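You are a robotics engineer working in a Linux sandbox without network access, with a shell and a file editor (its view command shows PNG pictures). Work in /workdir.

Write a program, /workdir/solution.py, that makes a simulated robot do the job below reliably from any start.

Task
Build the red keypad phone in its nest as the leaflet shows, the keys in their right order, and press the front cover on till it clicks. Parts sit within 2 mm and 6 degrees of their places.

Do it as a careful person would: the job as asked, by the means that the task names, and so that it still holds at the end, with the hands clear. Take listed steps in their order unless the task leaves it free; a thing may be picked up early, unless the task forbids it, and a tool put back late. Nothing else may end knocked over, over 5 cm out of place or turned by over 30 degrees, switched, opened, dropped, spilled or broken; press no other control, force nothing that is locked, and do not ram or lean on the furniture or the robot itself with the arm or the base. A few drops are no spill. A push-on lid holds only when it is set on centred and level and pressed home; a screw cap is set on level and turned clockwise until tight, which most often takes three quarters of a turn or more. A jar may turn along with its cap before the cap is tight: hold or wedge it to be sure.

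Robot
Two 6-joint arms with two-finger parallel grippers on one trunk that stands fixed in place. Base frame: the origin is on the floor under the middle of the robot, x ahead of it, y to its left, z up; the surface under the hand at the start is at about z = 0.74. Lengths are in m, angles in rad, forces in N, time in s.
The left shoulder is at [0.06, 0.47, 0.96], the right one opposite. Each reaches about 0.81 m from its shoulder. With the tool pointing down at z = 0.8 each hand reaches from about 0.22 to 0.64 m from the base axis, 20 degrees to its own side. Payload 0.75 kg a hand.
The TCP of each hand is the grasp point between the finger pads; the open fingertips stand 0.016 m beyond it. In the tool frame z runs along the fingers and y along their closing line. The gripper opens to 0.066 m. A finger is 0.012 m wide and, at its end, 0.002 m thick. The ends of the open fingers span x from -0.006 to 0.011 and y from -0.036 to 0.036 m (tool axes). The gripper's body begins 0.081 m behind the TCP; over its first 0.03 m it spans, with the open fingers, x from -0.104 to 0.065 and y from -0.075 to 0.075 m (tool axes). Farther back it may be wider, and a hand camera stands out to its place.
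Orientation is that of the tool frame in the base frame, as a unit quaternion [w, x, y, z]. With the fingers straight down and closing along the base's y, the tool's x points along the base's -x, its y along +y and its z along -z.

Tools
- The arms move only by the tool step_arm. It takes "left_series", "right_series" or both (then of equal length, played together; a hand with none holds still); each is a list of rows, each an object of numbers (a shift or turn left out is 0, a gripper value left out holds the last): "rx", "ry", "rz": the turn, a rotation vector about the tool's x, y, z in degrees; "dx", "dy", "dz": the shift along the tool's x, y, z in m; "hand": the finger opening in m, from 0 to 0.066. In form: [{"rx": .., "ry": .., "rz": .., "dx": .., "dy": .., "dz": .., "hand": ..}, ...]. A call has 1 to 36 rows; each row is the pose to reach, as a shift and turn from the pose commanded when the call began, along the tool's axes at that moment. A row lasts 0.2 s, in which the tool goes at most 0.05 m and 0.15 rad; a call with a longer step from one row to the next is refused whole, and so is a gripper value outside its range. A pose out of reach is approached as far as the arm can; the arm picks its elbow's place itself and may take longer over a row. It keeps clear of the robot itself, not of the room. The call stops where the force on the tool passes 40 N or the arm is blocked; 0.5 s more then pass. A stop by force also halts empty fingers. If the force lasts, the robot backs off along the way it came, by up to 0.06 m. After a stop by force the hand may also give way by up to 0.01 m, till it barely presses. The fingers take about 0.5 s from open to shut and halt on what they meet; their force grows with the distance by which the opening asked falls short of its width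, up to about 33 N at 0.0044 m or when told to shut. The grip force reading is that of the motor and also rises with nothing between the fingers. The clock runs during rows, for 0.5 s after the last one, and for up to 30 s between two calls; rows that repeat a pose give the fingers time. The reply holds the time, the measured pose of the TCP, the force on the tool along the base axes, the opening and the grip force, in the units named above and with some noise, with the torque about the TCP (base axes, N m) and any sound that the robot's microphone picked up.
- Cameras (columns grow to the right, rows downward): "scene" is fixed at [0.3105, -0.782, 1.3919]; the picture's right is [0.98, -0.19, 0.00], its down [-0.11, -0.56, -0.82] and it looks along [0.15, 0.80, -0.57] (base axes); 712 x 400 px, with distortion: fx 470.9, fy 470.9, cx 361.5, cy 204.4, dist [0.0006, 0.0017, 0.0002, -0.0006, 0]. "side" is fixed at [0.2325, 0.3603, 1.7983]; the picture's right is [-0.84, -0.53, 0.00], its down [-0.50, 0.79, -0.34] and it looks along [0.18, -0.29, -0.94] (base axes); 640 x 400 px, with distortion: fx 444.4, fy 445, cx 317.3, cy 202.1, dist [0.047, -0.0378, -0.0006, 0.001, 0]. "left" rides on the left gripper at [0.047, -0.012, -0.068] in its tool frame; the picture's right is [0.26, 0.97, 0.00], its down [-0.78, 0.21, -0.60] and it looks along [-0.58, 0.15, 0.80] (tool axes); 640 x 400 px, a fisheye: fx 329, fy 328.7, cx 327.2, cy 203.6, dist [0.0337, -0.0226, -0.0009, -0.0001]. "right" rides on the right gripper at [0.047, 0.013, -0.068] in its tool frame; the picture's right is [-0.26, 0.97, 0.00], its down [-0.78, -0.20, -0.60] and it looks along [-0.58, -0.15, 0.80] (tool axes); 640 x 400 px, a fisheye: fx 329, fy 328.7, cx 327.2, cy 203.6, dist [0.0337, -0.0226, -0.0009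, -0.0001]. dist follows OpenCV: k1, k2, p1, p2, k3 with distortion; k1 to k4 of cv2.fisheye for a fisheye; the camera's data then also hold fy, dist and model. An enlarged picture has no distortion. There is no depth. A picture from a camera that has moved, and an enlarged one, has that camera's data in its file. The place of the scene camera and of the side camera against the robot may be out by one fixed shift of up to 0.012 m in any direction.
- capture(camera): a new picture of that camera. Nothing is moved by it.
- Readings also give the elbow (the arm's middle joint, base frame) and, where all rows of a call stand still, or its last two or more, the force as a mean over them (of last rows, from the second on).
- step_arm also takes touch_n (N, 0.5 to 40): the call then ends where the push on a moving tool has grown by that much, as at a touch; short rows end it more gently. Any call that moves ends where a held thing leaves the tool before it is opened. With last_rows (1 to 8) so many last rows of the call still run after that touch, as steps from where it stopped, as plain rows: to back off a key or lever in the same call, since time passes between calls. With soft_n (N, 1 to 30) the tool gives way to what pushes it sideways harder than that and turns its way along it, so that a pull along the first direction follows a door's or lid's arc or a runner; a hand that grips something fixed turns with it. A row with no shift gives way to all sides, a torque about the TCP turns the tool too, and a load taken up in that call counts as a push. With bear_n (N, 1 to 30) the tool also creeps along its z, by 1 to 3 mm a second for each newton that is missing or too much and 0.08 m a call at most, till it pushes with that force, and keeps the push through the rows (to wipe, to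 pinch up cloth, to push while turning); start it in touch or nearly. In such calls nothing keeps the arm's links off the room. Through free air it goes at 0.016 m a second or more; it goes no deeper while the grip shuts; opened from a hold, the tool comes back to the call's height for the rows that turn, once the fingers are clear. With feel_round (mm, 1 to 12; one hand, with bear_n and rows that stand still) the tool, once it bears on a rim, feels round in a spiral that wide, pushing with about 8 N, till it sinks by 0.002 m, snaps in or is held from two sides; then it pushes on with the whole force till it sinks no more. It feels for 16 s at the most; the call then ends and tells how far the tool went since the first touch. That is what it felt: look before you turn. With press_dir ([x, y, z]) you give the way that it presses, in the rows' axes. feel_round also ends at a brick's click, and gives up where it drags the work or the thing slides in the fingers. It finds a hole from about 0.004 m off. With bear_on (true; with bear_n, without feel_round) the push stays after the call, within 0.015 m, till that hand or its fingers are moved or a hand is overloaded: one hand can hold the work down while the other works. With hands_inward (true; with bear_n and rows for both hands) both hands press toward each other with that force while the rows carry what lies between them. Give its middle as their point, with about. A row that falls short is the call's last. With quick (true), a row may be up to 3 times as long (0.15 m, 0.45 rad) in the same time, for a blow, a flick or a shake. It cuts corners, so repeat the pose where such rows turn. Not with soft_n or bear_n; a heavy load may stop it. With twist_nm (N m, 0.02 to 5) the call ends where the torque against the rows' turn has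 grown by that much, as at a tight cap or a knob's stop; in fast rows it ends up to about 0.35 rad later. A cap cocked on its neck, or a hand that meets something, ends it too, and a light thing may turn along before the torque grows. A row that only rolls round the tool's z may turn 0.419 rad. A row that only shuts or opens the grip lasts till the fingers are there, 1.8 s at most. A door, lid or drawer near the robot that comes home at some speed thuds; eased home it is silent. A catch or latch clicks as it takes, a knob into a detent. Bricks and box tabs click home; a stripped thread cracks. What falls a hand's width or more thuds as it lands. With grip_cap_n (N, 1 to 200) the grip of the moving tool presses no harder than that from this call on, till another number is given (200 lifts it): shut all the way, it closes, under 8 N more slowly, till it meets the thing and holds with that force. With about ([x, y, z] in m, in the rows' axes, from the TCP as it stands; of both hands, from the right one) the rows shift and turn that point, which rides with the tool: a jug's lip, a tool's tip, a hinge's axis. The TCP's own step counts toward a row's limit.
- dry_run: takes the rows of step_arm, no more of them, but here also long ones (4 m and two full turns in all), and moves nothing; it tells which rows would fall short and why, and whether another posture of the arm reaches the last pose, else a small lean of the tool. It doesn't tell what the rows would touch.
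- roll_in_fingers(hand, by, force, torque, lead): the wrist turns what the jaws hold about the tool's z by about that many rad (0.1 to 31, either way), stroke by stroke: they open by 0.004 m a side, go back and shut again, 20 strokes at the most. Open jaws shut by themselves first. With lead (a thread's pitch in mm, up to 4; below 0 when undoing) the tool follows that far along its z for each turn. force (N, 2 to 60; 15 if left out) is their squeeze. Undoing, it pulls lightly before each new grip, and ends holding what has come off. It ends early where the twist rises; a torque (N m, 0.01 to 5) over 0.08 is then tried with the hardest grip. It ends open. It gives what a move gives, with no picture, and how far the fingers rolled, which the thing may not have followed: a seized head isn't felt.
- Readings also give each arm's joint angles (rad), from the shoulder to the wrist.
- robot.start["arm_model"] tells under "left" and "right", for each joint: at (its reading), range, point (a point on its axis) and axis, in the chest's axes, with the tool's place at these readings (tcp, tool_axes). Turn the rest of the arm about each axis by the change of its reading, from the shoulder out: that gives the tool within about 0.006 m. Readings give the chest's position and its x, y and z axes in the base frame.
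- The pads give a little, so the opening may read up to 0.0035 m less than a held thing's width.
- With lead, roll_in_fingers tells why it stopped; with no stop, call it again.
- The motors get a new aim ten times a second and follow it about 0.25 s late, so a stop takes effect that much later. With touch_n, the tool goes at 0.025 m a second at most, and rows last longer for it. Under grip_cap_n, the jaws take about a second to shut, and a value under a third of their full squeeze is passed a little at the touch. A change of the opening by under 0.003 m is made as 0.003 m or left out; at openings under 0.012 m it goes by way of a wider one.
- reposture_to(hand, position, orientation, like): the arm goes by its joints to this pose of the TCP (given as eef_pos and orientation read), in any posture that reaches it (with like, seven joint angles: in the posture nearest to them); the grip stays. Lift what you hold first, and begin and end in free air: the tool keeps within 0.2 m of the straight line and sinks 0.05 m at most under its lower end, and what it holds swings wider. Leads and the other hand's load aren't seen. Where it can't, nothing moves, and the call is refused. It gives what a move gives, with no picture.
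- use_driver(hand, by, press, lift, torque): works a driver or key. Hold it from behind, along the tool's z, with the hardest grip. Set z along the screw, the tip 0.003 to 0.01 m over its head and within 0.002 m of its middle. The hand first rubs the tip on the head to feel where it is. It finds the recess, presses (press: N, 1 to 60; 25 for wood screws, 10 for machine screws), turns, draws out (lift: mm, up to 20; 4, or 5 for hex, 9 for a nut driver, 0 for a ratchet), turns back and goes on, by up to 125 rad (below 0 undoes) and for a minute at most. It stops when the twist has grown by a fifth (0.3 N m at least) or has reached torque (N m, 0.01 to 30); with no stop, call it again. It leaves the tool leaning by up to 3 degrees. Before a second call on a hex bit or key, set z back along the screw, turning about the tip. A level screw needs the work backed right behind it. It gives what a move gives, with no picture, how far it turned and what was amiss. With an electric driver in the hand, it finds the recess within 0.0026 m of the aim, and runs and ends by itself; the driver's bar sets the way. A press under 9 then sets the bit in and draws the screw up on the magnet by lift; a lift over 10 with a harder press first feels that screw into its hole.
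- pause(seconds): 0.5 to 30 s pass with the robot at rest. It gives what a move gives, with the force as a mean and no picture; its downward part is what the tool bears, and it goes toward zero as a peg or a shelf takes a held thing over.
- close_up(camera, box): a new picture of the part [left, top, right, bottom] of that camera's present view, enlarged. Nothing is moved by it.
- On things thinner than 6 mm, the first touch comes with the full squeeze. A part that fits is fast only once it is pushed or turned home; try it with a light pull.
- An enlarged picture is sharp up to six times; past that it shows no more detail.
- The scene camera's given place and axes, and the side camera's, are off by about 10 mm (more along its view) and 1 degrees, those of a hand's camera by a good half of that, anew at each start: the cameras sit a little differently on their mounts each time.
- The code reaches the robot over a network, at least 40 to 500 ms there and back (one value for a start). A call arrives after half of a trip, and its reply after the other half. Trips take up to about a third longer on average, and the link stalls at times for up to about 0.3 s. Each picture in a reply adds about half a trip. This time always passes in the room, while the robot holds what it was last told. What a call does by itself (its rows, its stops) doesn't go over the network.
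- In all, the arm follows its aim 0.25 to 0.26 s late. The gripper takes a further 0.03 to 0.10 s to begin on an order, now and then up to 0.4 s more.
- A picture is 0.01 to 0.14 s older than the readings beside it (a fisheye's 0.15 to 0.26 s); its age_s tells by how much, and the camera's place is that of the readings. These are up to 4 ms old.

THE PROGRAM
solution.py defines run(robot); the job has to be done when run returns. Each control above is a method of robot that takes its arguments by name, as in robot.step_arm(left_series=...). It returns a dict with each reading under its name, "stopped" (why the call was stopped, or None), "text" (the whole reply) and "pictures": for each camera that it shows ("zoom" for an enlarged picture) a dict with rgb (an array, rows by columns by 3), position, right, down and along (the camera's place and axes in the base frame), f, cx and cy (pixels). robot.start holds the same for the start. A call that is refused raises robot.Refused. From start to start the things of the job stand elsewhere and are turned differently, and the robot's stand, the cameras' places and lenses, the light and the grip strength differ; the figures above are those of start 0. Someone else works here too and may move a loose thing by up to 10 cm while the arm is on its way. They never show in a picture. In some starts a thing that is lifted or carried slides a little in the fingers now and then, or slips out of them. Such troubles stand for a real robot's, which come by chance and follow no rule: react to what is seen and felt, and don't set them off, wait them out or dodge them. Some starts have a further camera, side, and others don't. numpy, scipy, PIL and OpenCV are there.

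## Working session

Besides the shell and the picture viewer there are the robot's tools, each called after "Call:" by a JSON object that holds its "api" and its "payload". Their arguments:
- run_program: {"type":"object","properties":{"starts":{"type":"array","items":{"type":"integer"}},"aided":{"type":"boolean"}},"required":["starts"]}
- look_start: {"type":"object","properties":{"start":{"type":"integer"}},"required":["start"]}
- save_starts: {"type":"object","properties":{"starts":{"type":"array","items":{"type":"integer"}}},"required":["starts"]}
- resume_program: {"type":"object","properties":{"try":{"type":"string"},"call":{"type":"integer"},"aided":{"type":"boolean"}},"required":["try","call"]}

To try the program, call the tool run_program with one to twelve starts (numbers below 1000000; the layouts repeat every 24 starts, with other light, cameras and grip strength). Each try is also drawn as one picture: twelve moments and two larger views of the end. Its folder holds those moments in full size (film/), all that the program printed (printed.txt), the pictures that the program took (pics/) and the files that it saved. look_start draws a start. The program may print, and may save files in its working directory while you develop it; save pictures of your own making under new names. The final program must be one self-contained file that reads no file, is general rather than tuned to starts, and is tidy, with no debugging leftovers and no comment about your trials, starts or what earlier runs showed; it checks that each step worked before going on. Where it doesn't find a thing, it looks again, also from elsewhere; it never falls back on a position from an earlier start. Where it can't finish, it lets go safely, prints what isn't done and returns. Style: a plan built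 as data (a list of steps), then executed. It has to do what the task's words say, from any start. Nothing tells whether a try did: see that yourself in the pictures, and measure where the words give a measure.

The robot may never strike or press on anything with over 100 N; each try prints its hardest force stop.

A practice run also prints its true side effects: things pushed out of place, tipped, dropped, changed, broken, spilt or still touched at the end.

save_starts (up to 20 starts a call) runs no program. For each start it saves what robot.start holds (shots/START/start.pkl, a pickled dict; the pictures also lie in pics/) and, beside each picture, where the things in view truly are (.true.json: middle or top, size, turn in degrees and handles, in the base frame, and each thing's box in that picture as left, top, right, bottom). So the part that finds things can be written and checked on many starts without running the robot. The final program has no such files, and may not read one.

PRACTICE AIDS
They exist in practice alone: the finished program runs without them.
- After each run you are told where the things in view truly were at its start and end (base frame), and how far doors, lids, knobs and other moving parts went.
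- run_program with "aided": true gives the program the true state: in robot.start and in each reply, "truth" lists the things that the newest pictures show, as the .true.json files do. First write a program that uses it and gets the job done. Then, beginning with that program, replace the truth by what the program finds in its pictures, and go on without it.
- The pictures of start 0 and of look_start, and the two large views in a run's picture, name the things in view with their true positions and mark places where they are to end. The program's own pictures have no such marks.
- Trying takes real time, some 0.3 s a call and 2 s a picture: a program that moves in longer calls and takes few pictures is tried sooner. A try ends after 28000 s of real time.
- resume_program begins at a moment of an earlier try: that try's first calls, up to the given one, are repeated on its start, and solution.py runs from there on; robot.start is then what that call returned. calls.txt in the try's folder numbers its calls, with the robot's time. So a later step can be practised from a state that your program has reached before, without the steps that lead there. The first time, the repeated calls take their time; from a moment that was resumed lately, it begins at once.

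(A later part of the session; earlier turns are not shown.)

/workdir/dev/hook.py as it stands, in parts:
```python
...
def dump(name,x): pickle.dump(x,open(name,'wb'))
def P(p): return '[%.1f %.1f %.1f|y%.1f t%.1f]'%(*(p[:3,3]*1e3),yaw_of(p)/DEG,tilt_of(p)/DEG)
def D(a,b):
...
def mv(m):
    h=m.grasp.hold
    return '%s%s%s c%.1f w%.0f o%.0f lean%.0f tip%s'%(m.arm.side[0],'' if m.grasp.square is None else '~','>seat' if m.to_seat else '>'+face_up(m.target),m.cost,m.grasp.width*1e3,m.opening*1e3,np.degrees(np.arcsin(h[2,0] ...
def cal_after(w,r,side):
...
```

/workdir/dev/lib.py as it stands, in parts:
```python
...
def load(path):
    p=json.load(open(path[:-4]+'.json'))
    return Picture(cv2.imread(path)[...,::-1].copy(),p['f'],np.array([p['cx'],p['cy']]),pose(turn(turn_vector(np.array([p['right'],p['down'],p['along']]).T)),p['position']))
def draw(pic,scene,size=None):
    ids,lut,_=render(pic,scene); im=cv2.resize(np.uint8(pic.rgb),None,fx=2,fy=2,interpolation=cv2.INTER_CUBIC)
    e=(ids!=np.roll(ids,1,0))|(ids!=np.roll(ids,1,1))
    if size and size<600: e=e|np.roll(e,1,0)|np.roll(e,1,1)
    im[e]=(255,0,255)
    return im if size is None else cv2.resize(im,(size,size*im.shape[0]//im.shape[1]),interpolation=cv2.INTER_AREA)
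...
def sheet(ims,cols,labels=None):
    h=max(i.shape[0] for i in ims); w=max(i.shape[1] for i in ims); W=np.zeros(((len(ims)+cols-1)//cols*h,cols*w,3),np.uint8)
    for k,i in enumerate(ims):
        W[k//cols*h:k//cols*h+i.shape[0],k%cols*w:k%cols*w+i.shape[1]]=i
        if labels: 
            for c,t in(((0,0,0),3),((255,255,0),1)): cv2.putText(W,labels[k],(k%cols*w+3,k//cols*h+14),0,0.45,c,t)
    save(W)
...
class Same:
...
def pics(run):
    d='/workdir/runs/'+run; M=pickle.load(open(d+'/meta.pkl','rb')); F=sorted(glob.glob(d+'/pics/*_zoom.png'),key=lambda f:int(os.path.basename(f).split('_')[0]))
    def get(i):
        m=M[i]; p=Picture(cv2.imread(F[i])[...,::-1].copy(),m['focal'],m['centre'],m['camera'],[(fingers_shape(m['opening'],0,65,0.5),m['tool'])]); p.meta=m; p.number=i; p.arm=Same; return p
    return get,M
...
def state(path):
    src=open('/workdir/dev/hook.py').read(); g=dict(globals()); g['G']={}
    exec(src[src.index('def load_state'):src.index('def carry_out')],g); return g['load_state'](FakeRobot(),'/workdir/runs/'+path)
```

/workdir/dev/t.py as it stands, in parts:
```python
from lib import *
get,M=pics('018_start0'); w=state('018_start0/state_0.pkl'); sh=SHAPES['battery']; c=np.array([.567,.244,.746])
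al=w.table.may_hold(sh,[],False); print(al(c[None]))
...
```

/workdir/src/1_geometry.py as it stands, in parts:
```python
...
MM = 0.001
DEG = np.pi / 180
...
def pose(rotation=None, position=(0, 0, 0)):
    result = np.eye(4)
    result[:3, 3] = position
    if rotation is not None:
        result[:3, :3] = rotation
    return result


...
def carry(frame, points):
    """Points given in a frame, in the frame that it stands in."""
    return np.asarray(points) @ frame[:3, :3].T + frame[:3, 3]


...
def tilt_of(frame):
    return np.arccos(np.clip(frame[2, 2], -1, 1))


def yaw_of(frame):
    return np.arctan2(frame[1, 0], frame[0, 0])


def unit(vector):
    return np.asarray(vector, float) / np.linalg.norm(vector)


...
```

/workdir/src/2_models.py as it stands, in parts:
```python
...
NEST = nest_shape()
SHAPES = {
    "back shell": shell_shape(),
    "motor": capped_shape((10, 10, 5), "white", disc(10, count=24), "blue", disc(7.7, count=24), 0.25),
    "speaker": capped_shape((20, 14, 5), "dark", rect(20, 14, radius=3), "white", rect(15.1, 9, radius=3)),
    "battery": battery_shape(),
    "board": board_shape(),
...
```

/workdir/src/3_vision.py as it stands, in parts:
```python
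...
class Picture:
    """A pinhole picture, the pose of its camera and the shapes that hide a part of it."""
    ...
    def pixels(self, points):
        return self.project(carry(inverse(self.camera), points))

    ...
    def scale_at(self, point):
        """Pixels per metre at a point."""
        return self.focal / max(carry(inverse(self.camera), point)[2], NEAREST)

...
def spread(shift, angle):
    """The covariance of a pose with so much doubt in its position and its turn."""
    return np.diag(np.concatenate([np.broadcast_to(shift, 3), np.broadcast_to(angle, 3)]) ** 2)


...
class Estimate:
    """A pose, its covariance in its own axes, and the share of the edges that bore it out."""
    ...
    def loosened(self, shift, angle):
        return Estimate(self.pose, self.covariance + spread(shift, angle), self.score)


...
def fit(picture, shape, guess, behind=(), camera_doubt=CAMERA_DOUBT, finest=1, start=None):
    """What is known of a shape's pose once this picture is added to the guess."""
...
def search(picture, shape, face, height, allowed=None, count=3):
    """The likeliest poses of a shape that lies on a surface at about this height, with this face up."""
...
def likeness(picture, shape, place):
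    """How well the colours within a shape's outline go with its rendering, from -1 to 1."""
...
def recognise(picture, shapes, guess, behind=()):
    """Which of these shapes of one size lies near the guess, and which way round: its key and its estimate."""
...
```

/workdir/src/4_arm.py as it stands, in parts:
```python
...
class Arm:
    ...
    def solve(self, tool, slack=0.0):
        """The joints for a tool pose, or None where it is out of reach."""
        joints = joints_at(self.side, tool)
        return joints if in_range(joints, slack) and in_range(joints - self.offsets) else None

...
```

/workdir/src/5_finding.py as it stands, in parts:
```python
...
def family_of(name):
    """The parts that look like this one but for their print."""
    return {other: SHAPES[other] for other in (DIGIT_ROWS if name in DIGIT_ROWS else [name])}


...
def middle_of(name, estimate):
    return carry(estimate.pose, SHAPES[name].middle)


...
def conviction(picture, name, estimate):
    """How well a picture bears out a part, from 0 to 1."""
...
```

```bash
cd /workdir/runs; for s in 3 4 5 8 9 21; do echo "== $s"; grep -v 'grip\|resume at' 023_start$s/log.txt | cut -c13- | sed -e 's/ from guess ([^)]*)//' -e 's/mount.*nest/nest/' -e 's/res \[.*//' -e 's/ tool tilt/ tt/' | awk '/^ plan/{sub(/\[[^[]*\] cpu/,"cpu"); printf "%s\n",$0; next} /^(back|motor|speaker|battery|board|earp|displ|key f|call r|row |front)/{printf "%s",$0; next} {print}' | sed -e 's/ inspect//' -e 's/True pic//' | grep -v '^cal right'; done
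```

```text
== 3
cal left off [-0.4  0.1 -0.1  0.9 -1.5  0.7] nest [538.7 25.2 741.5|y-90.4 t0.1] 
survey pic 42 cpu 26 missing []
 board  44 [666.5 344.5 748.8|y-113.7 t7.5] 0.66 cpu 0.9 T[661 346 740|y-113 t8]
 earpiece False pic 46 [494.4 328.2 748.9|y89.5 t16.5] 0.80 cpu 3.7 T[490 333 751|y-90 t0]
 motor  48 [494.7 281.3 750.0|y-90.1 t3.9] 0.72 cpu 4.9 T[490 282 751|y-90 t0]
 battery  50 [655.8 257.9 739.7|y-79.4 t0.1] 0.86 cpu 1.0 T[651 260 740|y-79 t0]
 speaker  52 [495.0 230.6 750.5|y-90.4 t0.7] 0.93 cpu 0.6 T[490 232 751|y-90 t0]
 back shell  54 [394.0 153.7 741.2|y103.3 t0.5] 0.81 cpu 1.1 T[388 155 740|y104 t0]
 row 123  56 [382.5 -83.9 741.1|y-121.7 t0.2] 0.70 cpu 1.1 T[379 -82 740|y-121 t0]
 key frame  58 [489.6 -100.2 750.6|y-70.5 t15.8] 0.65 cpu 1.0 T[487 -98 740|y-70 t16]
 display False pic 60 [619.0 -113.5 746.5|y-99.0 t18.8] 0.99 cpu 1.4 T[616 -112 740|y-99 t19]
 row 789  62 [575.0 -162.6 750.8|y-85.6 t25.2] 0.61 cpu 10.2 T[573 -159 740|y-85 t25]
 row *0#  64 [442.3 -170.0 741.1|y-84.5 t0.7] 0.71 cpu 1.1 T[440 -168 740|y-84 t0]
 row 456  66 [616.4 -214.3 741.9|y-84.9 t0.4] 0.69 cpu 1.1 T[614 -212 740|y-85 t0]
 call row  68 [583.6 -236.0 741.9|y-82.8 t1.2] 0.88 cpu 1.0 T[581 -234 740|y-82 t0]
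 front cover  70 [715.9 -340.9 741.4|y-139.3 t0.5] 0.50 cpu 0.8 T[713 -339 740|y-139 t0]
back shell plan l>seat c2.3 w56 o66 lean30 tip[ -0.  -26.5   2.5] tt 30 cpu 0.4
motor plan l>seat c5.5 w10 o20 lean40 tip[2.2 1.3 6. ] tt 40 cpu 1.7
speaker plan l>seat c5.8 w20 o30 lean40 tip[0.  2.  5.2] tt 40 cpu 0.3
battery plan l>seat c2.4 w34 o44 lean30 tip[0.  0.4 3.5] tt 30 cpu 0.2
board plan l>seat c5.1 w50 o60 lean25 tip[ -0.  -48.4   0.6] tt 25 cpu 0.1
earpiece plan l~>top c25.2 w6 o28 lean25 tip[ 2.  -0.8  3.4] tt 26 cpu 1.2
display plan r>top c17.8 w34 o44 lean20 tip[12.   0.   1.7] tt 20 cpu 0.6
key frame plan r>top c10.8 w49 o59 lean5 tip[0.  0.  0.4] tt 5 cpu 0.4
call row plan r>seat c10.2 w9 o19 lean40 tip[9.9 0.  5.7] tt 40 cpu 0.9
row 123 plan l>seat c3.1 w41 o51 lean35 tip[0.  1.5 5.4] tt 35 cpu 1.1
row 456 plan r>top c14.1 w9 o19 lean30 tip[11.1  0.   4.2] tt 30 cpu 1.5
row 789 plan r>seat c7.8 w41 o51 lean40 tip[0.  1.6 5.7] tt 40 cpu 1.3
row *0# plan r>seat c6.7 w41 o51 lean40 tip[0.  1.6 5.7] tt 40 cpu 1.3
front cover plan r~>top c13.1 w10 o20 lean25 tip[ -8.  -57.    5.6] tt 25 cpu 6.1
END cpu 88
== 4
cal left off [-1.7  0.3 -0.1  6.6  1.3 -0.9] nest [532.8 84.2 740.9|y-89.5 t0.2] 
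survey pic 43 cpu 28 missing []
 board  45 [659.1 417.9 746.1|y-71.7 t8.5] 0.73 cpu 0.9 T[664 410 740|y-72 t8]
 earpiece False pic 47 [488.8 387.4 745.6|y93.3 t3.6] 0.77 cpu 3.9 T[490 383 751|y-90 t0]
 motor False pic 49 [490.9 342.2 740.6|y-173.6 t3.3] 0.66 cpu 5.2 T[490 332 751|y-90 t0]
 battery  51 [572.2 331.8 743.9|y-100.9 t19.3] 0.83 cpu 1.0 T[577 325 740|y-101 t19]
 speaker  53 [486.1 289.5 749.4|y-89.4 t0.8] 0.96 cpu 0.9 T[490 282 751|y-90 t0]
 back shell  55 [593.8 201.6 740.1|y12.2 t0.7] 0.68 cpu 2.0 T[597 196 740|y12 t0]
 key frame  57 [470.2 -13.1 747.3|y-83.1 t9.9] 0.59 cpu 0.8 T[472 -20 740|y-83 t10]
 display  59 [608.9 -27.1 745.3|y-89.5 t21.2] 0.93 cpu 0.9 T[609 -34 740|y-90 t21]
 row 123  61 [401.6 -29.2 740.3|y-103.4 t0.8] 0.75 cpu 1.0 T[403 -35 740|y-104 t0]
 row 789  63 [603.9 -104.4 748.9|y-99.5 t25.3] 0.53 cpu 9.0 T[604 -110 740|y-100 t26]
 row 456  65 [681.4 -125.9 740.2|y-101.0 t0.7] 0.76 cpu 1.1 T[682 -133 740|y-102 t0]
 row *0#  67 [440.8 -144.7 739.9|y-117.0 t0.3] 0.72 cpu 1.2 T[441 -150 740|y-117 t0]
 call row  69 [576.2 -179.5 739.9|y-62.0 t0.6] 0.79 cpu 1.0 T[576 -186 740|y-63 t0]
 front cover  71 [461.7 -250.8 739.8|y50.3 t0.9] 0.55 cpu 0.8 T[461 -256 740|y50 t0]
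back shell plan l>top c7.2 w56 o66 lean20 tip[0.  0.  2.9] tt 20 cpu 1.0
motor plan l>seat c16.8 w10 o20 lean30 tip[0.6 2.3 5.3] tt 30 cpu 9.0
speaker plan l>seat c3.1 w14 o24 lean35 tip[ 0.5 -0.   2.9] tt 35 cpu 0.3
battery plan l>seat c3.0 w50 o60 lean20 tip[ 0.6 -0.   4.2] tt 20 cpu 0.2
board plan l>seat c3.6 w50 o60 lean15 tip[ -0.  -37.5  -0.2] tt 15 cpu 0.2
earpiece plan l>seat c17.6 w6 o16 lean35 tip[ 2.5 -0.   4.2] tt 35 cpu 0.5
display plan r>top c19.1 w34 o38 lean30 tip[9.6 0.  3.8] tt 30 cpu 1.4
key frame plan l>seat c4.8 w49 o59 lean20 tip[ -0.  -21.4   1.7] tt 20 cpu 0.1
call row plan r>top c7.6 w41 o51 lean-15 tip[0. 0. 3.] tt 15 cpu 1.1
row 123 plan l>seat c1.3 w41 o51 lean20 tip[-0.   0.   4.2] tt 20 cpu 1.1
row 456 plan r~>top c19.8 w9 o24 lean-41 tip[9.8 0.3 5.8] tt 43 cpu 2.3
row 789 plan r~>top c13.6 w9 o25 lean33 tip[10.1 -0.1  5.3] tt 37 cpu 4.2
row *0# plan r>top c6.3 w9 o19 lean0 tip[0.  0.  1.7] tt 0 cpu 1.8
front cover plan r>top c6.5 w56 o66 lean0 tip[0.  0.  3.5] tt 0 cpu 1.5
END cpu 96
== 5
cal left off [-0.3  0.2 -0.5 -0.5 -1.2  0.2] nest [538.8 122.2 740.8|y-90.3 t0.0] 
survey pic 45 cpu 40 missing []
 board  47 [620.1 469.8 748.8|y-123.7 t7.0] 0.76 cpu 1.0 T[614 475 740|y-123 t7]
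 row 456  49 [570.1 433.9 747.7|y93.3 t162.2] 0.48 cpu 8.9 T[670 -90 740|y-115 t90]
 earpiece  51 [498.1 433.2 746.0|y-72.7 t52.6] 0.54 cpu 5.5 T[490 432 751|y-90 t0]
 motor  53 [495.9 378.3 750.4|y-90.2 t1.2] 0.62 cpu 5.3 T[490 382 751|y-90 t0]
 speaker  55 [495.7 328.4 751.2|y-90.1 t1.2] 0.82 cpu 1.4 T[490 332 751|y-90 t0]
 battery  57 [636.3 292.3 740.6|y-107.0 t0.2] 0.87 cpu 0.9 T[631 298 740|y-107 t0]
 back shell  59 [289.5 186.5 740.9|y-33.2 t0.2] 0.75 cpu 1.1 T[287 192 740|y-33 t0]
 key frame  61 [411.5 28.7 741.0|y-120.9 t0.2] 0.74 cpu 1.0 T[409 33 740|y-121 t0]
 display False pic 63 [614.3 17.1 744.8|y-71.6 t22.9] 0.99 cpu 1.4 T[610 23 740|y-71 t22]
 row 789  65 [563.9 -69.8 750.2|y-91.6 t29.3] 0.60 cpu 9.7 T[562 -63 740|y-91 t30]
 row 123  67 [483.7 -77.2 750.7|y-89.4 t1.3] 0.67 cpu 10.9 T[482 -72 751|y-89 t0]
 call row  69 [595.0 -82.0 750.8|y-90.8 t1.3] 0.76 cpu 1.0 T[593 -76 751|y-90 t0]
 row *0#  71 [437.7 -90.2 740.2|y-104.5 t0.5] 0.73 cpu 1.2 T[436 -85 740|y-104 t0]
 front cover  73 [600.2 -206.5 739.0|y-38.3 t1.3] 0.43 cpu 1.2 T[599 -201 740|y-38 t0]
back shell plan l>seat c0.8 w56 o66 lean15 tip[0.  0.  2.5] tt 15 cpu 0.4
motor plan l>seat c2.5 w10 o20 lean25 tip[0.4 0.4 3.4] tt 25 cpu 1.9
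speaker plan l>seat c2.3 w14 o24 lean30 tip[ 0.  -0.   2.5] tt 30 cpu 0.3
battery plan l>seat c1.4 w34 o44 lean-15 tip[0.  0.  2.3] tt 15 cpu 0.2
board plan l>seat c3.4 w50 o60 lean5 tip[ -0.  -25.   -1.1] tt 5 cpu 0.2
earpiece plan l~>top c15.6 w6 o28 lean25 tip[ 0.7 -0.3  2.1] tt 25 cpu 1.0
display  TROUBLE in best_move Trouble no hand can take the display where it lies pic 73
    Trouble('no hand can take the display where it lies')
key frame plan l>seat c1.8 w49 o59 lean10 tip[0.  0.  0.9] tt 10 cpu 0.1
call row plan r>top c8.9 w41 o51 lean35 tip[0.  0.  2.9] tt 35 cpu 1.2
row 123 plan r>top c6.5 w41 o51 lean10 tip[0.  0.  2.6] tt 10 cpu 1.7
row 456 plan l>far side c49.9 w41 o45 lean-25 tip[ 0.  -2.2  0.1] tt 50 cpu 4.2
row 789 plan r~>top c14.0 w9 o29 lean33 tip[10.1  0.1  5.3] tt 37 cpu 4.1
row *0# plan l>seat c8.2 w41 o51 lean40 tip[0.  1.6 5.7] tt 40 cpu 1.4
front cover plan r>top c6.5 w56 o66 lean15 tip[0.  0.  4.8] tt 15 cpu 1.1
END cpu 124
== 8
cal left off [-0.2 -0.3  0.3  1.6 -1.5 -0.7] nest [540.9 29.4 742.1|y-89.9 t0.1] 
survey pic 44 cpu 27 missing []
 earpiece False pic 46 [494.3 343.8 742.1|y-90.0 t49.6] 0.71 cpu 4.5 T[488 341 743|y-90 t54]
 board  48 [672.8 333.5 749.3|y-78.6 t7.0] 0.69 cpu 0.9 T[668 329 740|y-79 t7]
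 motor  50 [495.0 285.1 750.7|y-90.4 t1.5] 0.71 cpu 5.0 T[490 282 751|y-90 t0]
 speaker  52 [495.2 235.1 751.6|y-89.9 t1.0] 0.87 cpu 0.8 T[490 232 751|y-90 t0]
 battery  54 [666.7 174.2 741.0|y-126.2 t0.1] 0.98 cpu 1.0 T[661 171 740|y-126 t0]
 back shell  56 [379.5 144.8 741.9|y-131.1 t0.5] 0.83 cpu 1.0 T[376 142 740|y-131 t0]
 row 123  58 [461.0 -65.0 741.7|y-101.3 t0.5] 0.70 cpu 1.2 T[455 -67 740|y-101 t0]
 key frame  60 [525.9 -83.6 753.5|y-99.7 t0.0] 0.73 cpu 1.0 T[520 -85 751|y-100 t0]
 row *0#  62 [426.7 -89.6 741.3|y-74.6 t0.5] 0.70 cpu 1.1 T[421 -91 740|y-74 t0]
 display  64 [637.3 -109.5 749.2|y-55.7 t16.6] 0.80 cpu 0.9 T[631 -112 740|y-56 t17]
 row 789  66 [667.5 -179.3 753.5|y-84.4 t0.4] 0.67 cpu 1.1 T[661 -182 751|y-84 t0]
 call row  68 [572.5 -233.2 742.3|y-98.8 t0.5] 0.84 cpu 1.0 T[566 -236 740|y-99 t0]
 row 456  70 [614.1 -238.7 742.0|y-93.7 t0.3] 0.68 cpu 1.1 T[608 -241 740|y-94 t0]
 front cover  72 [724.8 -285.2 742.2|y81.8 t0.7] 0.59 cpu 0.9 T[718 -288 740|y82 t0]
back shell plan l>seat c6.7 w56 o66 lean-15 tip[ -0. -53.   4.] tt 15 cpu 0.4
motor plan l>seat c5.5 w10 o20 lean40 tip[2.2 1.3 6. ] tt 40 cpu 1.8
speaker plan l>seat c6.5 w20 o30 lean35 tip[0.  1.5 4.2] tt 35 cpu 0.3
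battery plan l>seat c2.6 w34 o44 lean35 tip[0.  0.9 3.9] tt 35 cpu 0.1
board plan l>seat c5.0 w50 o60 lean25 tip[ -0.  -48.4   0.6] tt 25 cpu 0.1
earpiece plan l~>top c30.5 w6 o29 lean-40 tip[-2.  -1.6  4.6] tt 44 cpu 0.8
display plan r>top c14.4 w42 o52 lean25 tip[0.  0.8 2.1] tt 25 cpu 0.6
key frame plan r>seat c7.8 w49 o59 lean40 tip[ -0.  -20.4   3.2] tt 40 cpu 0.1
call row plan r>top c9.0 w41 o51 lean5 tip[0.  0.  2.1] tt 5 cpu 1.1
row 123 plan l>seat c6.4 w41 o51 lean40 tip[0.  1.6 5.7] tt 40 cpu 1.1
row 456 plan r>top c8.4 w41 o51 lean15 tip[0. 0. 3.] tt 15 cpu 1.6
row 789 plan r>seat c8.9 w41 o51 lean40 tip[0.  1.6 5.7] tt 40 cpu 1.3
row *0# plan l>seat c7.6 w9 o19 lean30 tip[-9.1  0.   6.5] tt 27 cpu 1.4
front cover plan r>top c9.9 w56 o66 lean25 tip[ 0.  53.   5.6] tt 25 cpu 0.8
END cpu 73
== 9
cal left off [-1.5 -0.1  0.1  3.2 -1.5 -0.9] nest [534.1 24.8 743.1|y-90.6 t0.1] 
survey pic 42 cpu 35 missing []
 board  44 [574.8 381.3 748.0|y-60.2 t13.1] 0.72 cpu 1.0 T[572 385 740|y-60 t13]
 earpiece False pic 46 [494.0 332.2 746.3|y89.0 t5.1] 0.93 cpu 5.0 T[490 332 751|y-90 t0]
 motor  48 [492.6 280.5 751.5|y-90.6 t2.6] 0.72 cpu 4.5 T[490 282 751|y-90 t0]
 speaker  50 [492.2 230.6 752.2|y-90.6 t1.0] 0.87 cpu 0.7 T[490 232 751|y-90 t0]
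 battery  52 [503.2 154.6 742.0|y-90.0 t0.3] 0.90 cpu 0.9 T[502 157 740|y-89 t0]
 back shell  54 [328.1 27.7 743.7|y6.6 t0.2] 0.75 cpu 1.1 T[328 30 740|y7 t0]
 key frame  56 [418.7 -72.8 743.2|y-66.6 t0.3] 0.66 cpu 1.0 T[420 -70 740|y-66 t0]
 display  58 [656.5 -76.9 750.2|y-111.8 t25.0] 0.71 cpu 0.8 T[658 -75 740|y-111 t25]
 call row  60 [596.7 -144.9 743.9|y-83.9 t2.5] 0.81 cpu 1.0 T[599 -143 740|y-83 t0]
 row *0#  62 [552.0 -160.7 751.5|y-88.5 t23.0] 0.69 cpu 11.1 T[554 -157 740|y-88 t23]
 row 123  64 [377.8 -176.6 742.4|y-104.5 t0.5] 0.72 cpu 1.1 T[380 -174 740|y-104 t0]
 row 456  66 [678.8 -197.1 750.5|y82.6 t179.9] 0.89 cpu 11.5 T[680 -195 740|y-97 t180]
 row 789  68 [632.4 -199.0 751.8|y-97.6 t22.7] 0.69 cpu 1.1 T[634 -198 740|y-97 t23]
 front cover  70 [697.2 -297.5 744.1|y-61.4 t0.5] 0.60 cpu 0.8 T[699 -296 740|y-61 t0]
back shell plan r>seat c7.3 w56 o66 lean35 tip[ -0.  -38.9   4.1] tt 35 cpu 0.4
motor plan l>seat c5.6 w10 o20 lean30 tip[1.5 0.9 4.5] tt 33 cpu 1.9
speaker plan l>seat c5.5 w20 o30 lean40 tip[0.  2.  5.2] tt 40 cpu 0.3
battery plan l>seat c2.4 w34 o44 lean30 tip[0.  0.4 3.5] tt 30 cpu 0.2
board plan l>seat c12.5 w50 o57 lean20 tip[ -0.  -47.    1.7] tt 20 cpu 0.2
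earpiece plan l>seat c24.1 w14 o24 lean35 tip[0.  2.5 4.2] tt 43 cpu 1.4
display  TROUBLE in best_move Trouble no hand can take the display where it lies pic 70
    Trouble('no hand can take the display where it lies')
key frame plan r>seat c8.4 w49 o59 lean35 tip[ -0.  -20.4   2.9] tt 35 cpu 0.1
call row plan r~>top c12.6 w9 o24 lean25 tip[0.  0.  3.8] tt 26 cpu 2.9
row 123 plan r>top c8.4 w41 o51 lean0 tip[0.  0.  1.7] tt 0 cpu 1.6
row 456 plan r>near side c38.7 w41 o51 lean-35 tip[ 0.  -0.   3.3] tt 40 cpu 2.7
row 789 plan r>seat c9.7 w41 o51 lean30 tip[0.  1.1 5. ] tt 30 cpu 1.3
row *0# plan r>seat c5.9 w41 o51 lean35 tip[0.  1.5 5.4] tt 35 cpu 1.4
front cover plan r>seat c5.6 w56 o66 lean35 tip[ -0.  -53.    4.9] tt 35 cpu 0.4
END cpu 106
== 21
cal left off [-0.8  0.   0.2  2.8  0.4 -1.3] nest [532.4 28.5 741.4|y-90.1 t0.1] 
survey pic 47 cpu 30 missing []
 board  49 [539.6 390.5 739.9|y-96.3 t0.4] 0.66 cpu 0.9 T[542 388 740|y-96 t0]
 earpiece False pic 51 [489.0 336.0 743.5|y88.7 t7.5] 0.89 cpu 6.0 T[490 332 751|y-90 t0]
 motor  53 [487.6 284.3 749.6|y-89.7 t2.9] 0.73 cpu 5.3 T[490 282 751|y-90 t0]
 speaker  55 [487.7 234.3 750.7|y-90.1 t0.9] 0.86 cpu 0.7 T[490 232 751|y-90 t0]
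 battery  57 [461.4 147.3 740.4|y-103.9 t0.4] 0.85 cpu 0.9 T[464 146 740|y-104 t0]
 back shell  59 [342.6 63.5 742.3|y108.0 t0.6] 0.76 cpu 1.2 T[344 62 740|y108 t0]
 display  61 [629.0 -79.1 751.7|y-117.3 t0.4] 0.83 cpu 0.9 T[632 -80 751|y-117 t0]
 key frame  63 [524.0 -109.2 749.7|y-91.5 t18.7] 0.63 cpu 0.9 T[526 -110 740|y-92 t19]
 row 123  65 [423.8 -132.1 740.8|y-111.6 t0.4] 0.68 cpu 1.1 T[427 -133 740|y-112 t0]
 row 789  67 [637.7 -172.0 752.3|y-89.4 t0.9] 0.65 cpu 1.2 T[640 -173 751|y-89 t0]
 row *0#  69 [565.8 -174.2 752.6|y-99.2 t1.0] 0.79 cpu 10.7 T[568 -175 751|y-99 t0]
 row 456  71 [623.4 -232.6 741.0|y-104.6 t1.2] 0.72 cpu 1.1 T[626 -234 740|y-105 t0]
 call row  73 [531.5 -233.8 740.9|y-64.5 t0.4] 0.77 cpu 0.9 T[534 -235 740|y-65 t0]
 front cover  75 [730.8 -257.8 741.2|y16.7 t0.5] 0.57 cpu 0.9 T[733 -259 740|y17 t0]
back shell plan l>seat c2.1 w56 o66 lean25 tip[ -0.  -39.8   3.3] tt 25 cpu 0.3
motor plan l>seat c5.6 w10 o20 lean40 tip[2.2 1.3 6. ] tt 40 cpu 1.8
speaker plan l>seat c5.1 w20 o30 lean40 tip[0.  2.  5.2] tt 40 cpu 0.3
battery plan l>seat c2.8 w34 o44 lean25 tip[0.  0.  3.1] tt 25 cpu 0.2
board  TROUBLE in best_move Trouble no hand can take the board where it lies pic 75
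    Trouble('no hand can take the board where it lies')
earpiece plan l~>top c26.3 w6 o28 lean25 tip[-1.9 -1.   3.4] tt 26 cpu 1.1
display plan r>top c15.8 w34 o44 lean35 tip[10.4  0.   2.9] tt 35 cpu 0.7
key frame plan r>seat c10.6 w49 o56 lean40 tip[ -0.  -20.4   3.2] tt 40 cpu 0.1
call row plan r>seat c9.5 w9 o19 lean40 tip[9.9 0.  5.7] tt 40 cpu 0.8
row 123 plan r>top c8.2 w9 o19 lean0 tip[0.  0.  1.7] tt 0 cpu 1.7
row 456 plan r>top c8.5 w41 o51 lean20 tip[-0.   0.   3.4] tt 20 cpu 1.7
row 789 plan r>seat c7.4 w41 o51 lean40 tip[0.  1.6 5.7] tt 40 cpu 1.5
row *0# plan r>seat c5.9 w41 o51 lean35 tip[0.  1.5 5.4] tt 35 cpu 1.5
front cover plan r~>top c13.7 w10 o20 lean-42 tip[  0.4 -57.    5.3] tt 42 cpu 4.2
END cpu 93
```

```bash
cd /workdir/dev; export OMP_NUM_THREADS=1 OPENBLAS_NUM_THREADS=1; cat > mp.py <<'E'
# mp.py cols size run:pic ... (pic negative = plain; suffix z = zoom on estimate)
from lib import *
cols,size=int(sys.argv[1]),int(sys.argv[2]); ims=[];lab=[]
for a in sys.argv[3:]:
    run,ks=a.split(':'); get,M=pics(run); S=pickle.load(open('/workdir/runs/%s/seen.pkl'%run,'rb'))
    for k in ks.split(','):
        i=abs(int(k.rstrip('z'))); p=get(i); sc=[(SHAPES.get(n,NEST),q) for j,n,q in S if j==i or (j==i+1 and M[i]['by']=='look' and M[i+1]['by']=='look')][-1:]
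        if k[-1]=='z':
            c=p.pixels(carry(sc[0][1],sc[0][0].middle)); r=int(p.scale_at(sc[0][1][:3,3])*(sc[0][0].radius*1.1+0.006)); z=size/2/r
            p=Picture(cv2.warpAffine(p.rgb,np.array([[z,0,size/2-z*c[0]],[0,z,size/2-z*c[1]]]),(size,size),flags=cv2.INTER_CUBIC),p.focal*z,(p.centre-c)*z+size/2,p.camera,p.hiding)
        if k[0]=='-': sc=[]
        if not sc: p.hiding=()
        ims.append(draw(p,sc,size)); lab.append('%s %d %s'%(run.split('start')[1],i,M[i]['by']))
sheet(ims,cols,lab)
E
python mp.py 6 270 023_start3:-45,-46,-59,-60,-47,-48 023_start4:-46,-47,-48,-49 023_start5:-62,-63,48,49,50,51,72,73 023_start8:-45,-46 023_start9:-45,-46 023_start21:-50,-51
```

```text
(no output)
```

View /workdir/dev/v.png

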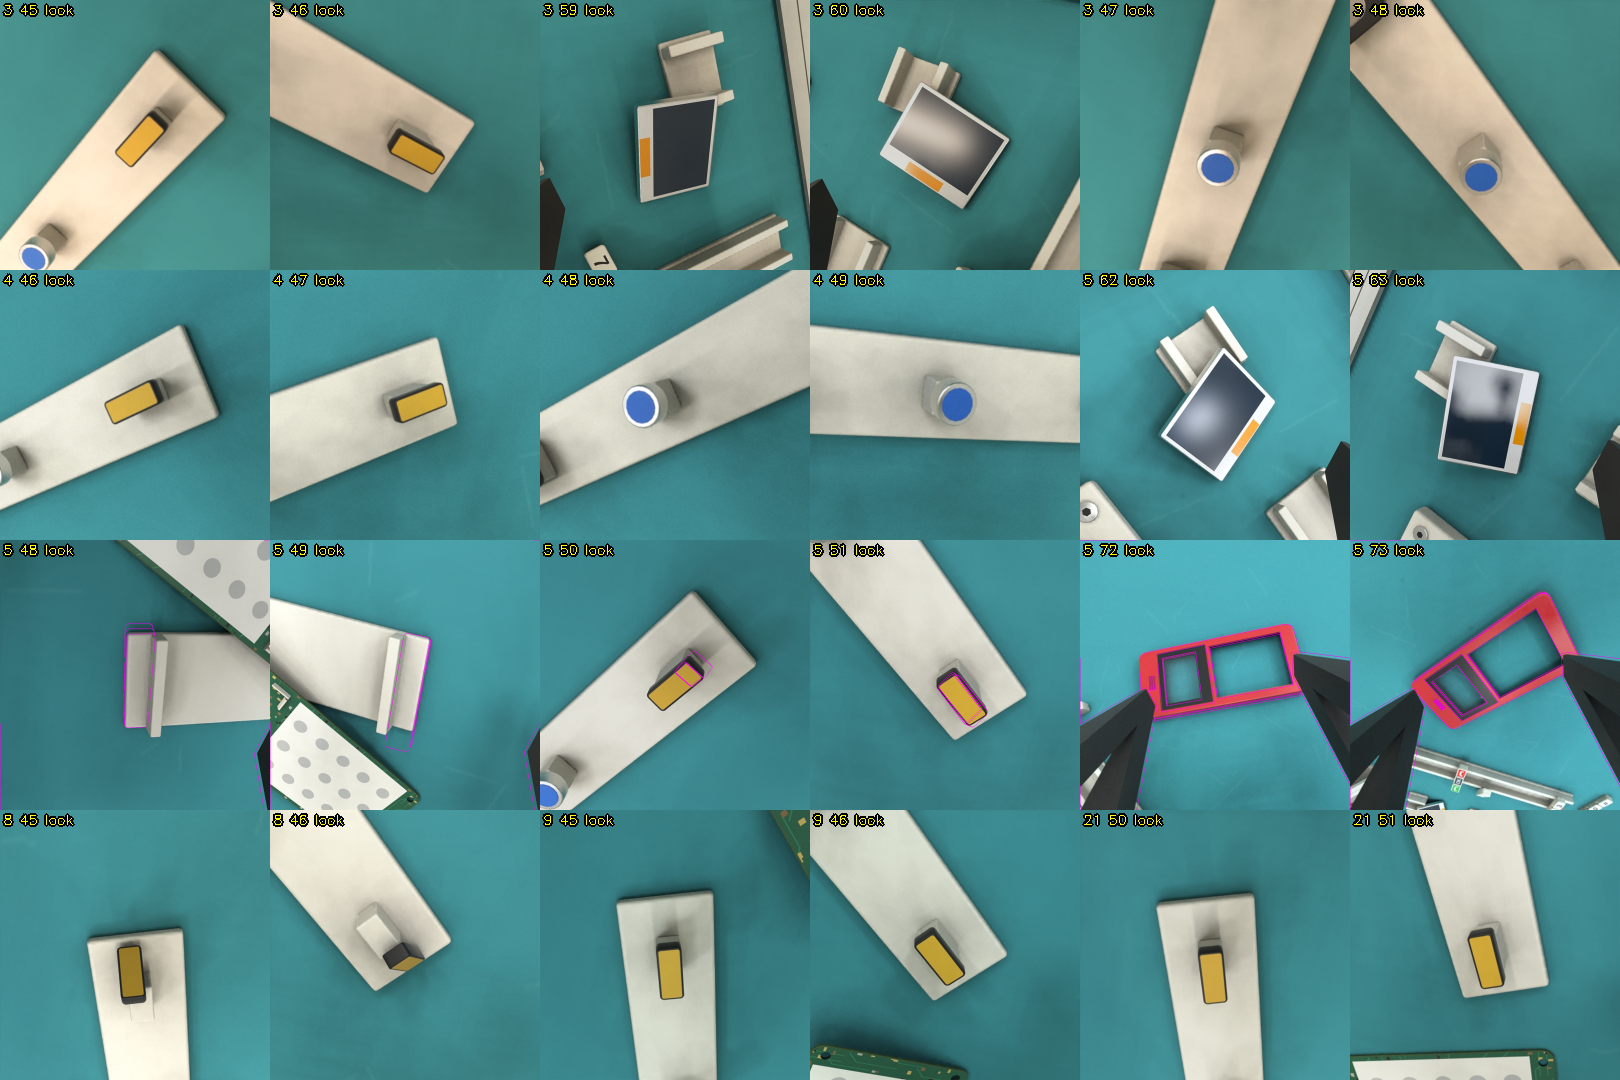

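```bash
cd /workdir/dev; export OMP_NUM_THREADS=1 OPENBLAS_NUM_THREADS=1; cat > t3.py <<'E'
from lib import *
def zoom(p,sh,pl,size=400,m=0.002):
    c=p.pixels(carry(pl,sh.middle)); r=int(p.scale_at(pl[:3,3])*(sh.radius*1.0+m)); z=size/2/r
    return Picture(cv2.warpAffine(p.rgb,np.array([[z,0,size/2-z*c[0]],[0,z,size/2-z*c[1]]]),(size,size),flags=cv2.INTER_CUBIC),p.focal*z,(p.centre-c)*z+size/2,p.camera,())
if __name__=='__main__':
  name=sys.argv[1]; sh=SHAPES[name]; ims=[]
  for s in sys.argv[2:]:
    run='023_start'+s; get,M=pics(run); S=pickle.load(open('/workdir/runs/%s/seen.pkl'%run,'rb'))
    k,g=[(k,q) for k,n,q in S if n==name][0]; rays=[]; E=[]
    for i in (k-1,k):
        p=get(i)
        c=search(p,sh,'top',g[2,3]+0.003,lambda q:np.linalg.norm((q-g[:3,3])[:,:2],axis=1)<0.025,count=1)
        _,e=recognise(p,{name:sh},c[0]); top=carry(e.pose,2*sh.middle); eye=p.camera[:3,3]
        rays.append((eye,unit(top-eye),np.linalg.norm(top-eye))); E.append((p,e))
    A=sum(np.eye(3)-np.outer(d,d) for _,d,_ in rays); b=sum((np.eye(3)-np.outer(d,d))@o for o,d,_ in rays); X=np.linalg.solve(A,b)
    for (o,d,r),(p,e) in zip(rays,E):
        print(s,p.number,'z %.1f'%(X[2]*1e3),'px/mm %.1f'%(p.scale_at(X)/1e3),'ratio %.3f'%(r/np.linalg.norm(X-o)),'off ray %.2f'%(np.linalg.norm(np.cross(d,X-o))*1e3),'score %.2f'%e.score,'tilt %.1f'%(tilt_of(e.pose)/DEG),'conv %.2f'%conviction(p,name,e),'like %.2f'%likeness(p,sh,e.pose))
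        ims.append(draw(zoom(p,sh,e.pose),[(sh,e.pose)],400) if 0 else cv2.resize(draw(zoom(p,sh,e.pose),[(sh,e.pose)]),(400,400),interpolation=cv2.INTER_AREA))
  sheet(ims[:8],4)
E
python t3.py earpiece 3 4 5 8 9 21
```

```text
3 45 z 753.8 px/mm 9.7 ratio 1.007 off ray 0.14 score 0.92 tilt 0.8 conv 0.89 like 0.97
3 46 z 753.8 px/mm 9.5 ratio 1.024 off ray 0.14 score 0.94 tilt 1.2 conv 0.91 like 0.97
4 46 z 752.5 px/mm 9.7 ratio 1.022 off ray 0.02 score 0.94 tilt 1.4 conv 0.90 like 0.96
4 47 z 752.5 px/mm 9.6 ratio 1.030 off ray 0.02 score 0.94 tilt 1.2 conv 0.91 like 0.97
5 50 z 754.5 px/mm 10.0 ratio 1.031 off ray 0.20 score 0.91 tilt 2.1 conv 0.88 like 0.96
5 51 z 754.5 px/mm 9.8 ratio 1.023 off ray 0.20 score 0.94 tilt 1.0 conv 0.90 like 0.96Traceback (most recent call last):
  File "/workdir/dev/t3.py", line 13, in <module>
    _,e=recognise(p,{name:sh},c[0]); top=carry(e.pose,2*sh.middle); eye=p.camera[:3,3]
                              ~^^^
IndexError: list index out of range
```

```bash
cd /workdir/dev; export OMP_NUM_THREADS=1 OPENBLAS_NUM_THREADS=1; cat > t4.py <<'E'
from lib import *
def P(p): return '[%.1f %.1f %.1f|y%.1f t%.1f]'%(*(p[:3,3]*1e3),yaw_of(p)/DEG,tilt_of(p)/DEG)
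name=sys.argv[1]; sh=SHAPES[name]
for s in sys.argv[2:]:
    run='023_start'+s; get,M=pics(run); S=pickle.load(open('/workdir/runs/%s/seen.pkl'%run,'rb'))
    w=state(run+'/state_0.pkl'); guess=w.loose[name][0].loosened(2*MM,3*DEG)
    k=[k for k,n,q in S if n==name][0]; print(s,'guess',P(guess.pose),np.sqrt(np.diag(guess.covariance))*np.repeat([1e3,1/DEG],3))
    for first,second in ((get(k-1),get(k)),(get(k),get(k-1))):
        gs=[guess]+search(first,sh,'top',max(middle_of(name,guess)[2]-sh.middle[2],w.table.height),lambda q:np.linalg.norm((q-guess.pose[:3,3])[:,:2],axis=1)<0.025,count=1)
        for g in gs:
            _,seen=recognise(first,family_of(name),g)
            both = fit(second, SHAPES[name], seen.loosened(0.5 * MM, 0.5 * DEG), (), start=seen.loosened(1.5 * MM, 2 * DEG))
            again = fit(first, SHAPES[name], Estimate(both.pose, spread(0.4 * MM, 0.8 * DEG)), ())
            print('  ',P(g.pose),*['%s %.2f'%(P(e.pose),e.score) for e in (seen,both,again)],np.sqrt(np.diag(seen.covariance))[:3]*1e3)
E
python t4.py earpiece 3 9
```

```text
3 guess [494.4 328.2 748.9|y89.5 t16.5] [2.06 2.06 2.39 6.28 6.66 4.97]
   [494.4 328.2 748.9|y89.5 t16.5] [495.2 329.3 746.1|y89.6 t2.3] 0.92 [495.8 329.7 746.8|y89.5 t1.9] 0.49 [495.4 329.6 746.8|y89.4 t1.9] 0.93 [0.63 0.26 1.35]
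   [495.1 330.3 745.9|y90.8 t7.0] [495.2 329.7 746.9|y89.5 t2.0] 0.94 [495.7 329.9 747.2|y89.5 t1.8] 0.52 [495.3 329.9 747.2|y89.5 t1.7] 0.93 [0.46 0.24 1.1 ]
   [494.4 328.2 748.9|y89.5 t16.5] [496.1 333.4 746.2|y89.9 t1.9] 0.93 [495.4 332.9 747.1|y89.6 t1.3] 0.51 [495.7 332.9 747.1|y89.7 t1.3] 0.94 [0.65 0.41 1.37]
   [495.3 332.8 748.9|y-88.3 t7.4] [496.0 333.3 746.3|y89.8 t1.5] 0.92 [495.4 332.9 747.1|y89.7 t1.3] 0.52 [495.7 332.9 747.1|y89.7 t1.3] 0.92 [0.44 0.31 1.03]
9 guess [494.0 332.2 746.3|y89.0 t5.1] [2.07 2.02 2.57 4.39 4.56 3.31]
   [494.0 332.2 746.3|y89.0 t5.1] [493.6 330.8 748.2|y-90.7 t3.0] 0.57 [494.0 331.5 749.3|y-90.6 t1.9] 0.92 [493.7 331.4 749.3|y-90.5 t1.9] 0.52 [0.77 0.26 1.52]
   [493.4 327.4 745.4|y90.1 t1.1] [493.4 328.0 747.5|y-90.8 t1.8] 0.93 [494.0 328.4 748.3|y-90.8 t1.6] 0.50 [493.6 328.4 748.2|y-90.8 t1.6] 0.93 [0.47 0.26 1.03]
   [494.0 332.2 746.3|y89.0 t5.1] [494.4 332.3 747.8|y89.8 t2.3] 0.95 [493.7 332.1 748.2|y89.6 t1.8] 0.49 [494.1 332.0 748.3|y89.7 t1.8] 0.94 [0.61 0.41 1.35]
   [494.2 332.2 749.1|y-88.9 t8.7] [494.4 332.4 747.5|y90.0 t2.6] 0.94 [493.6 332.1 748.1|y89.7 t2.1] 0.49 [494.0 332.1 748.2|y89.9 t2.1] 0.94 [0.42 0.32 1.03]
```

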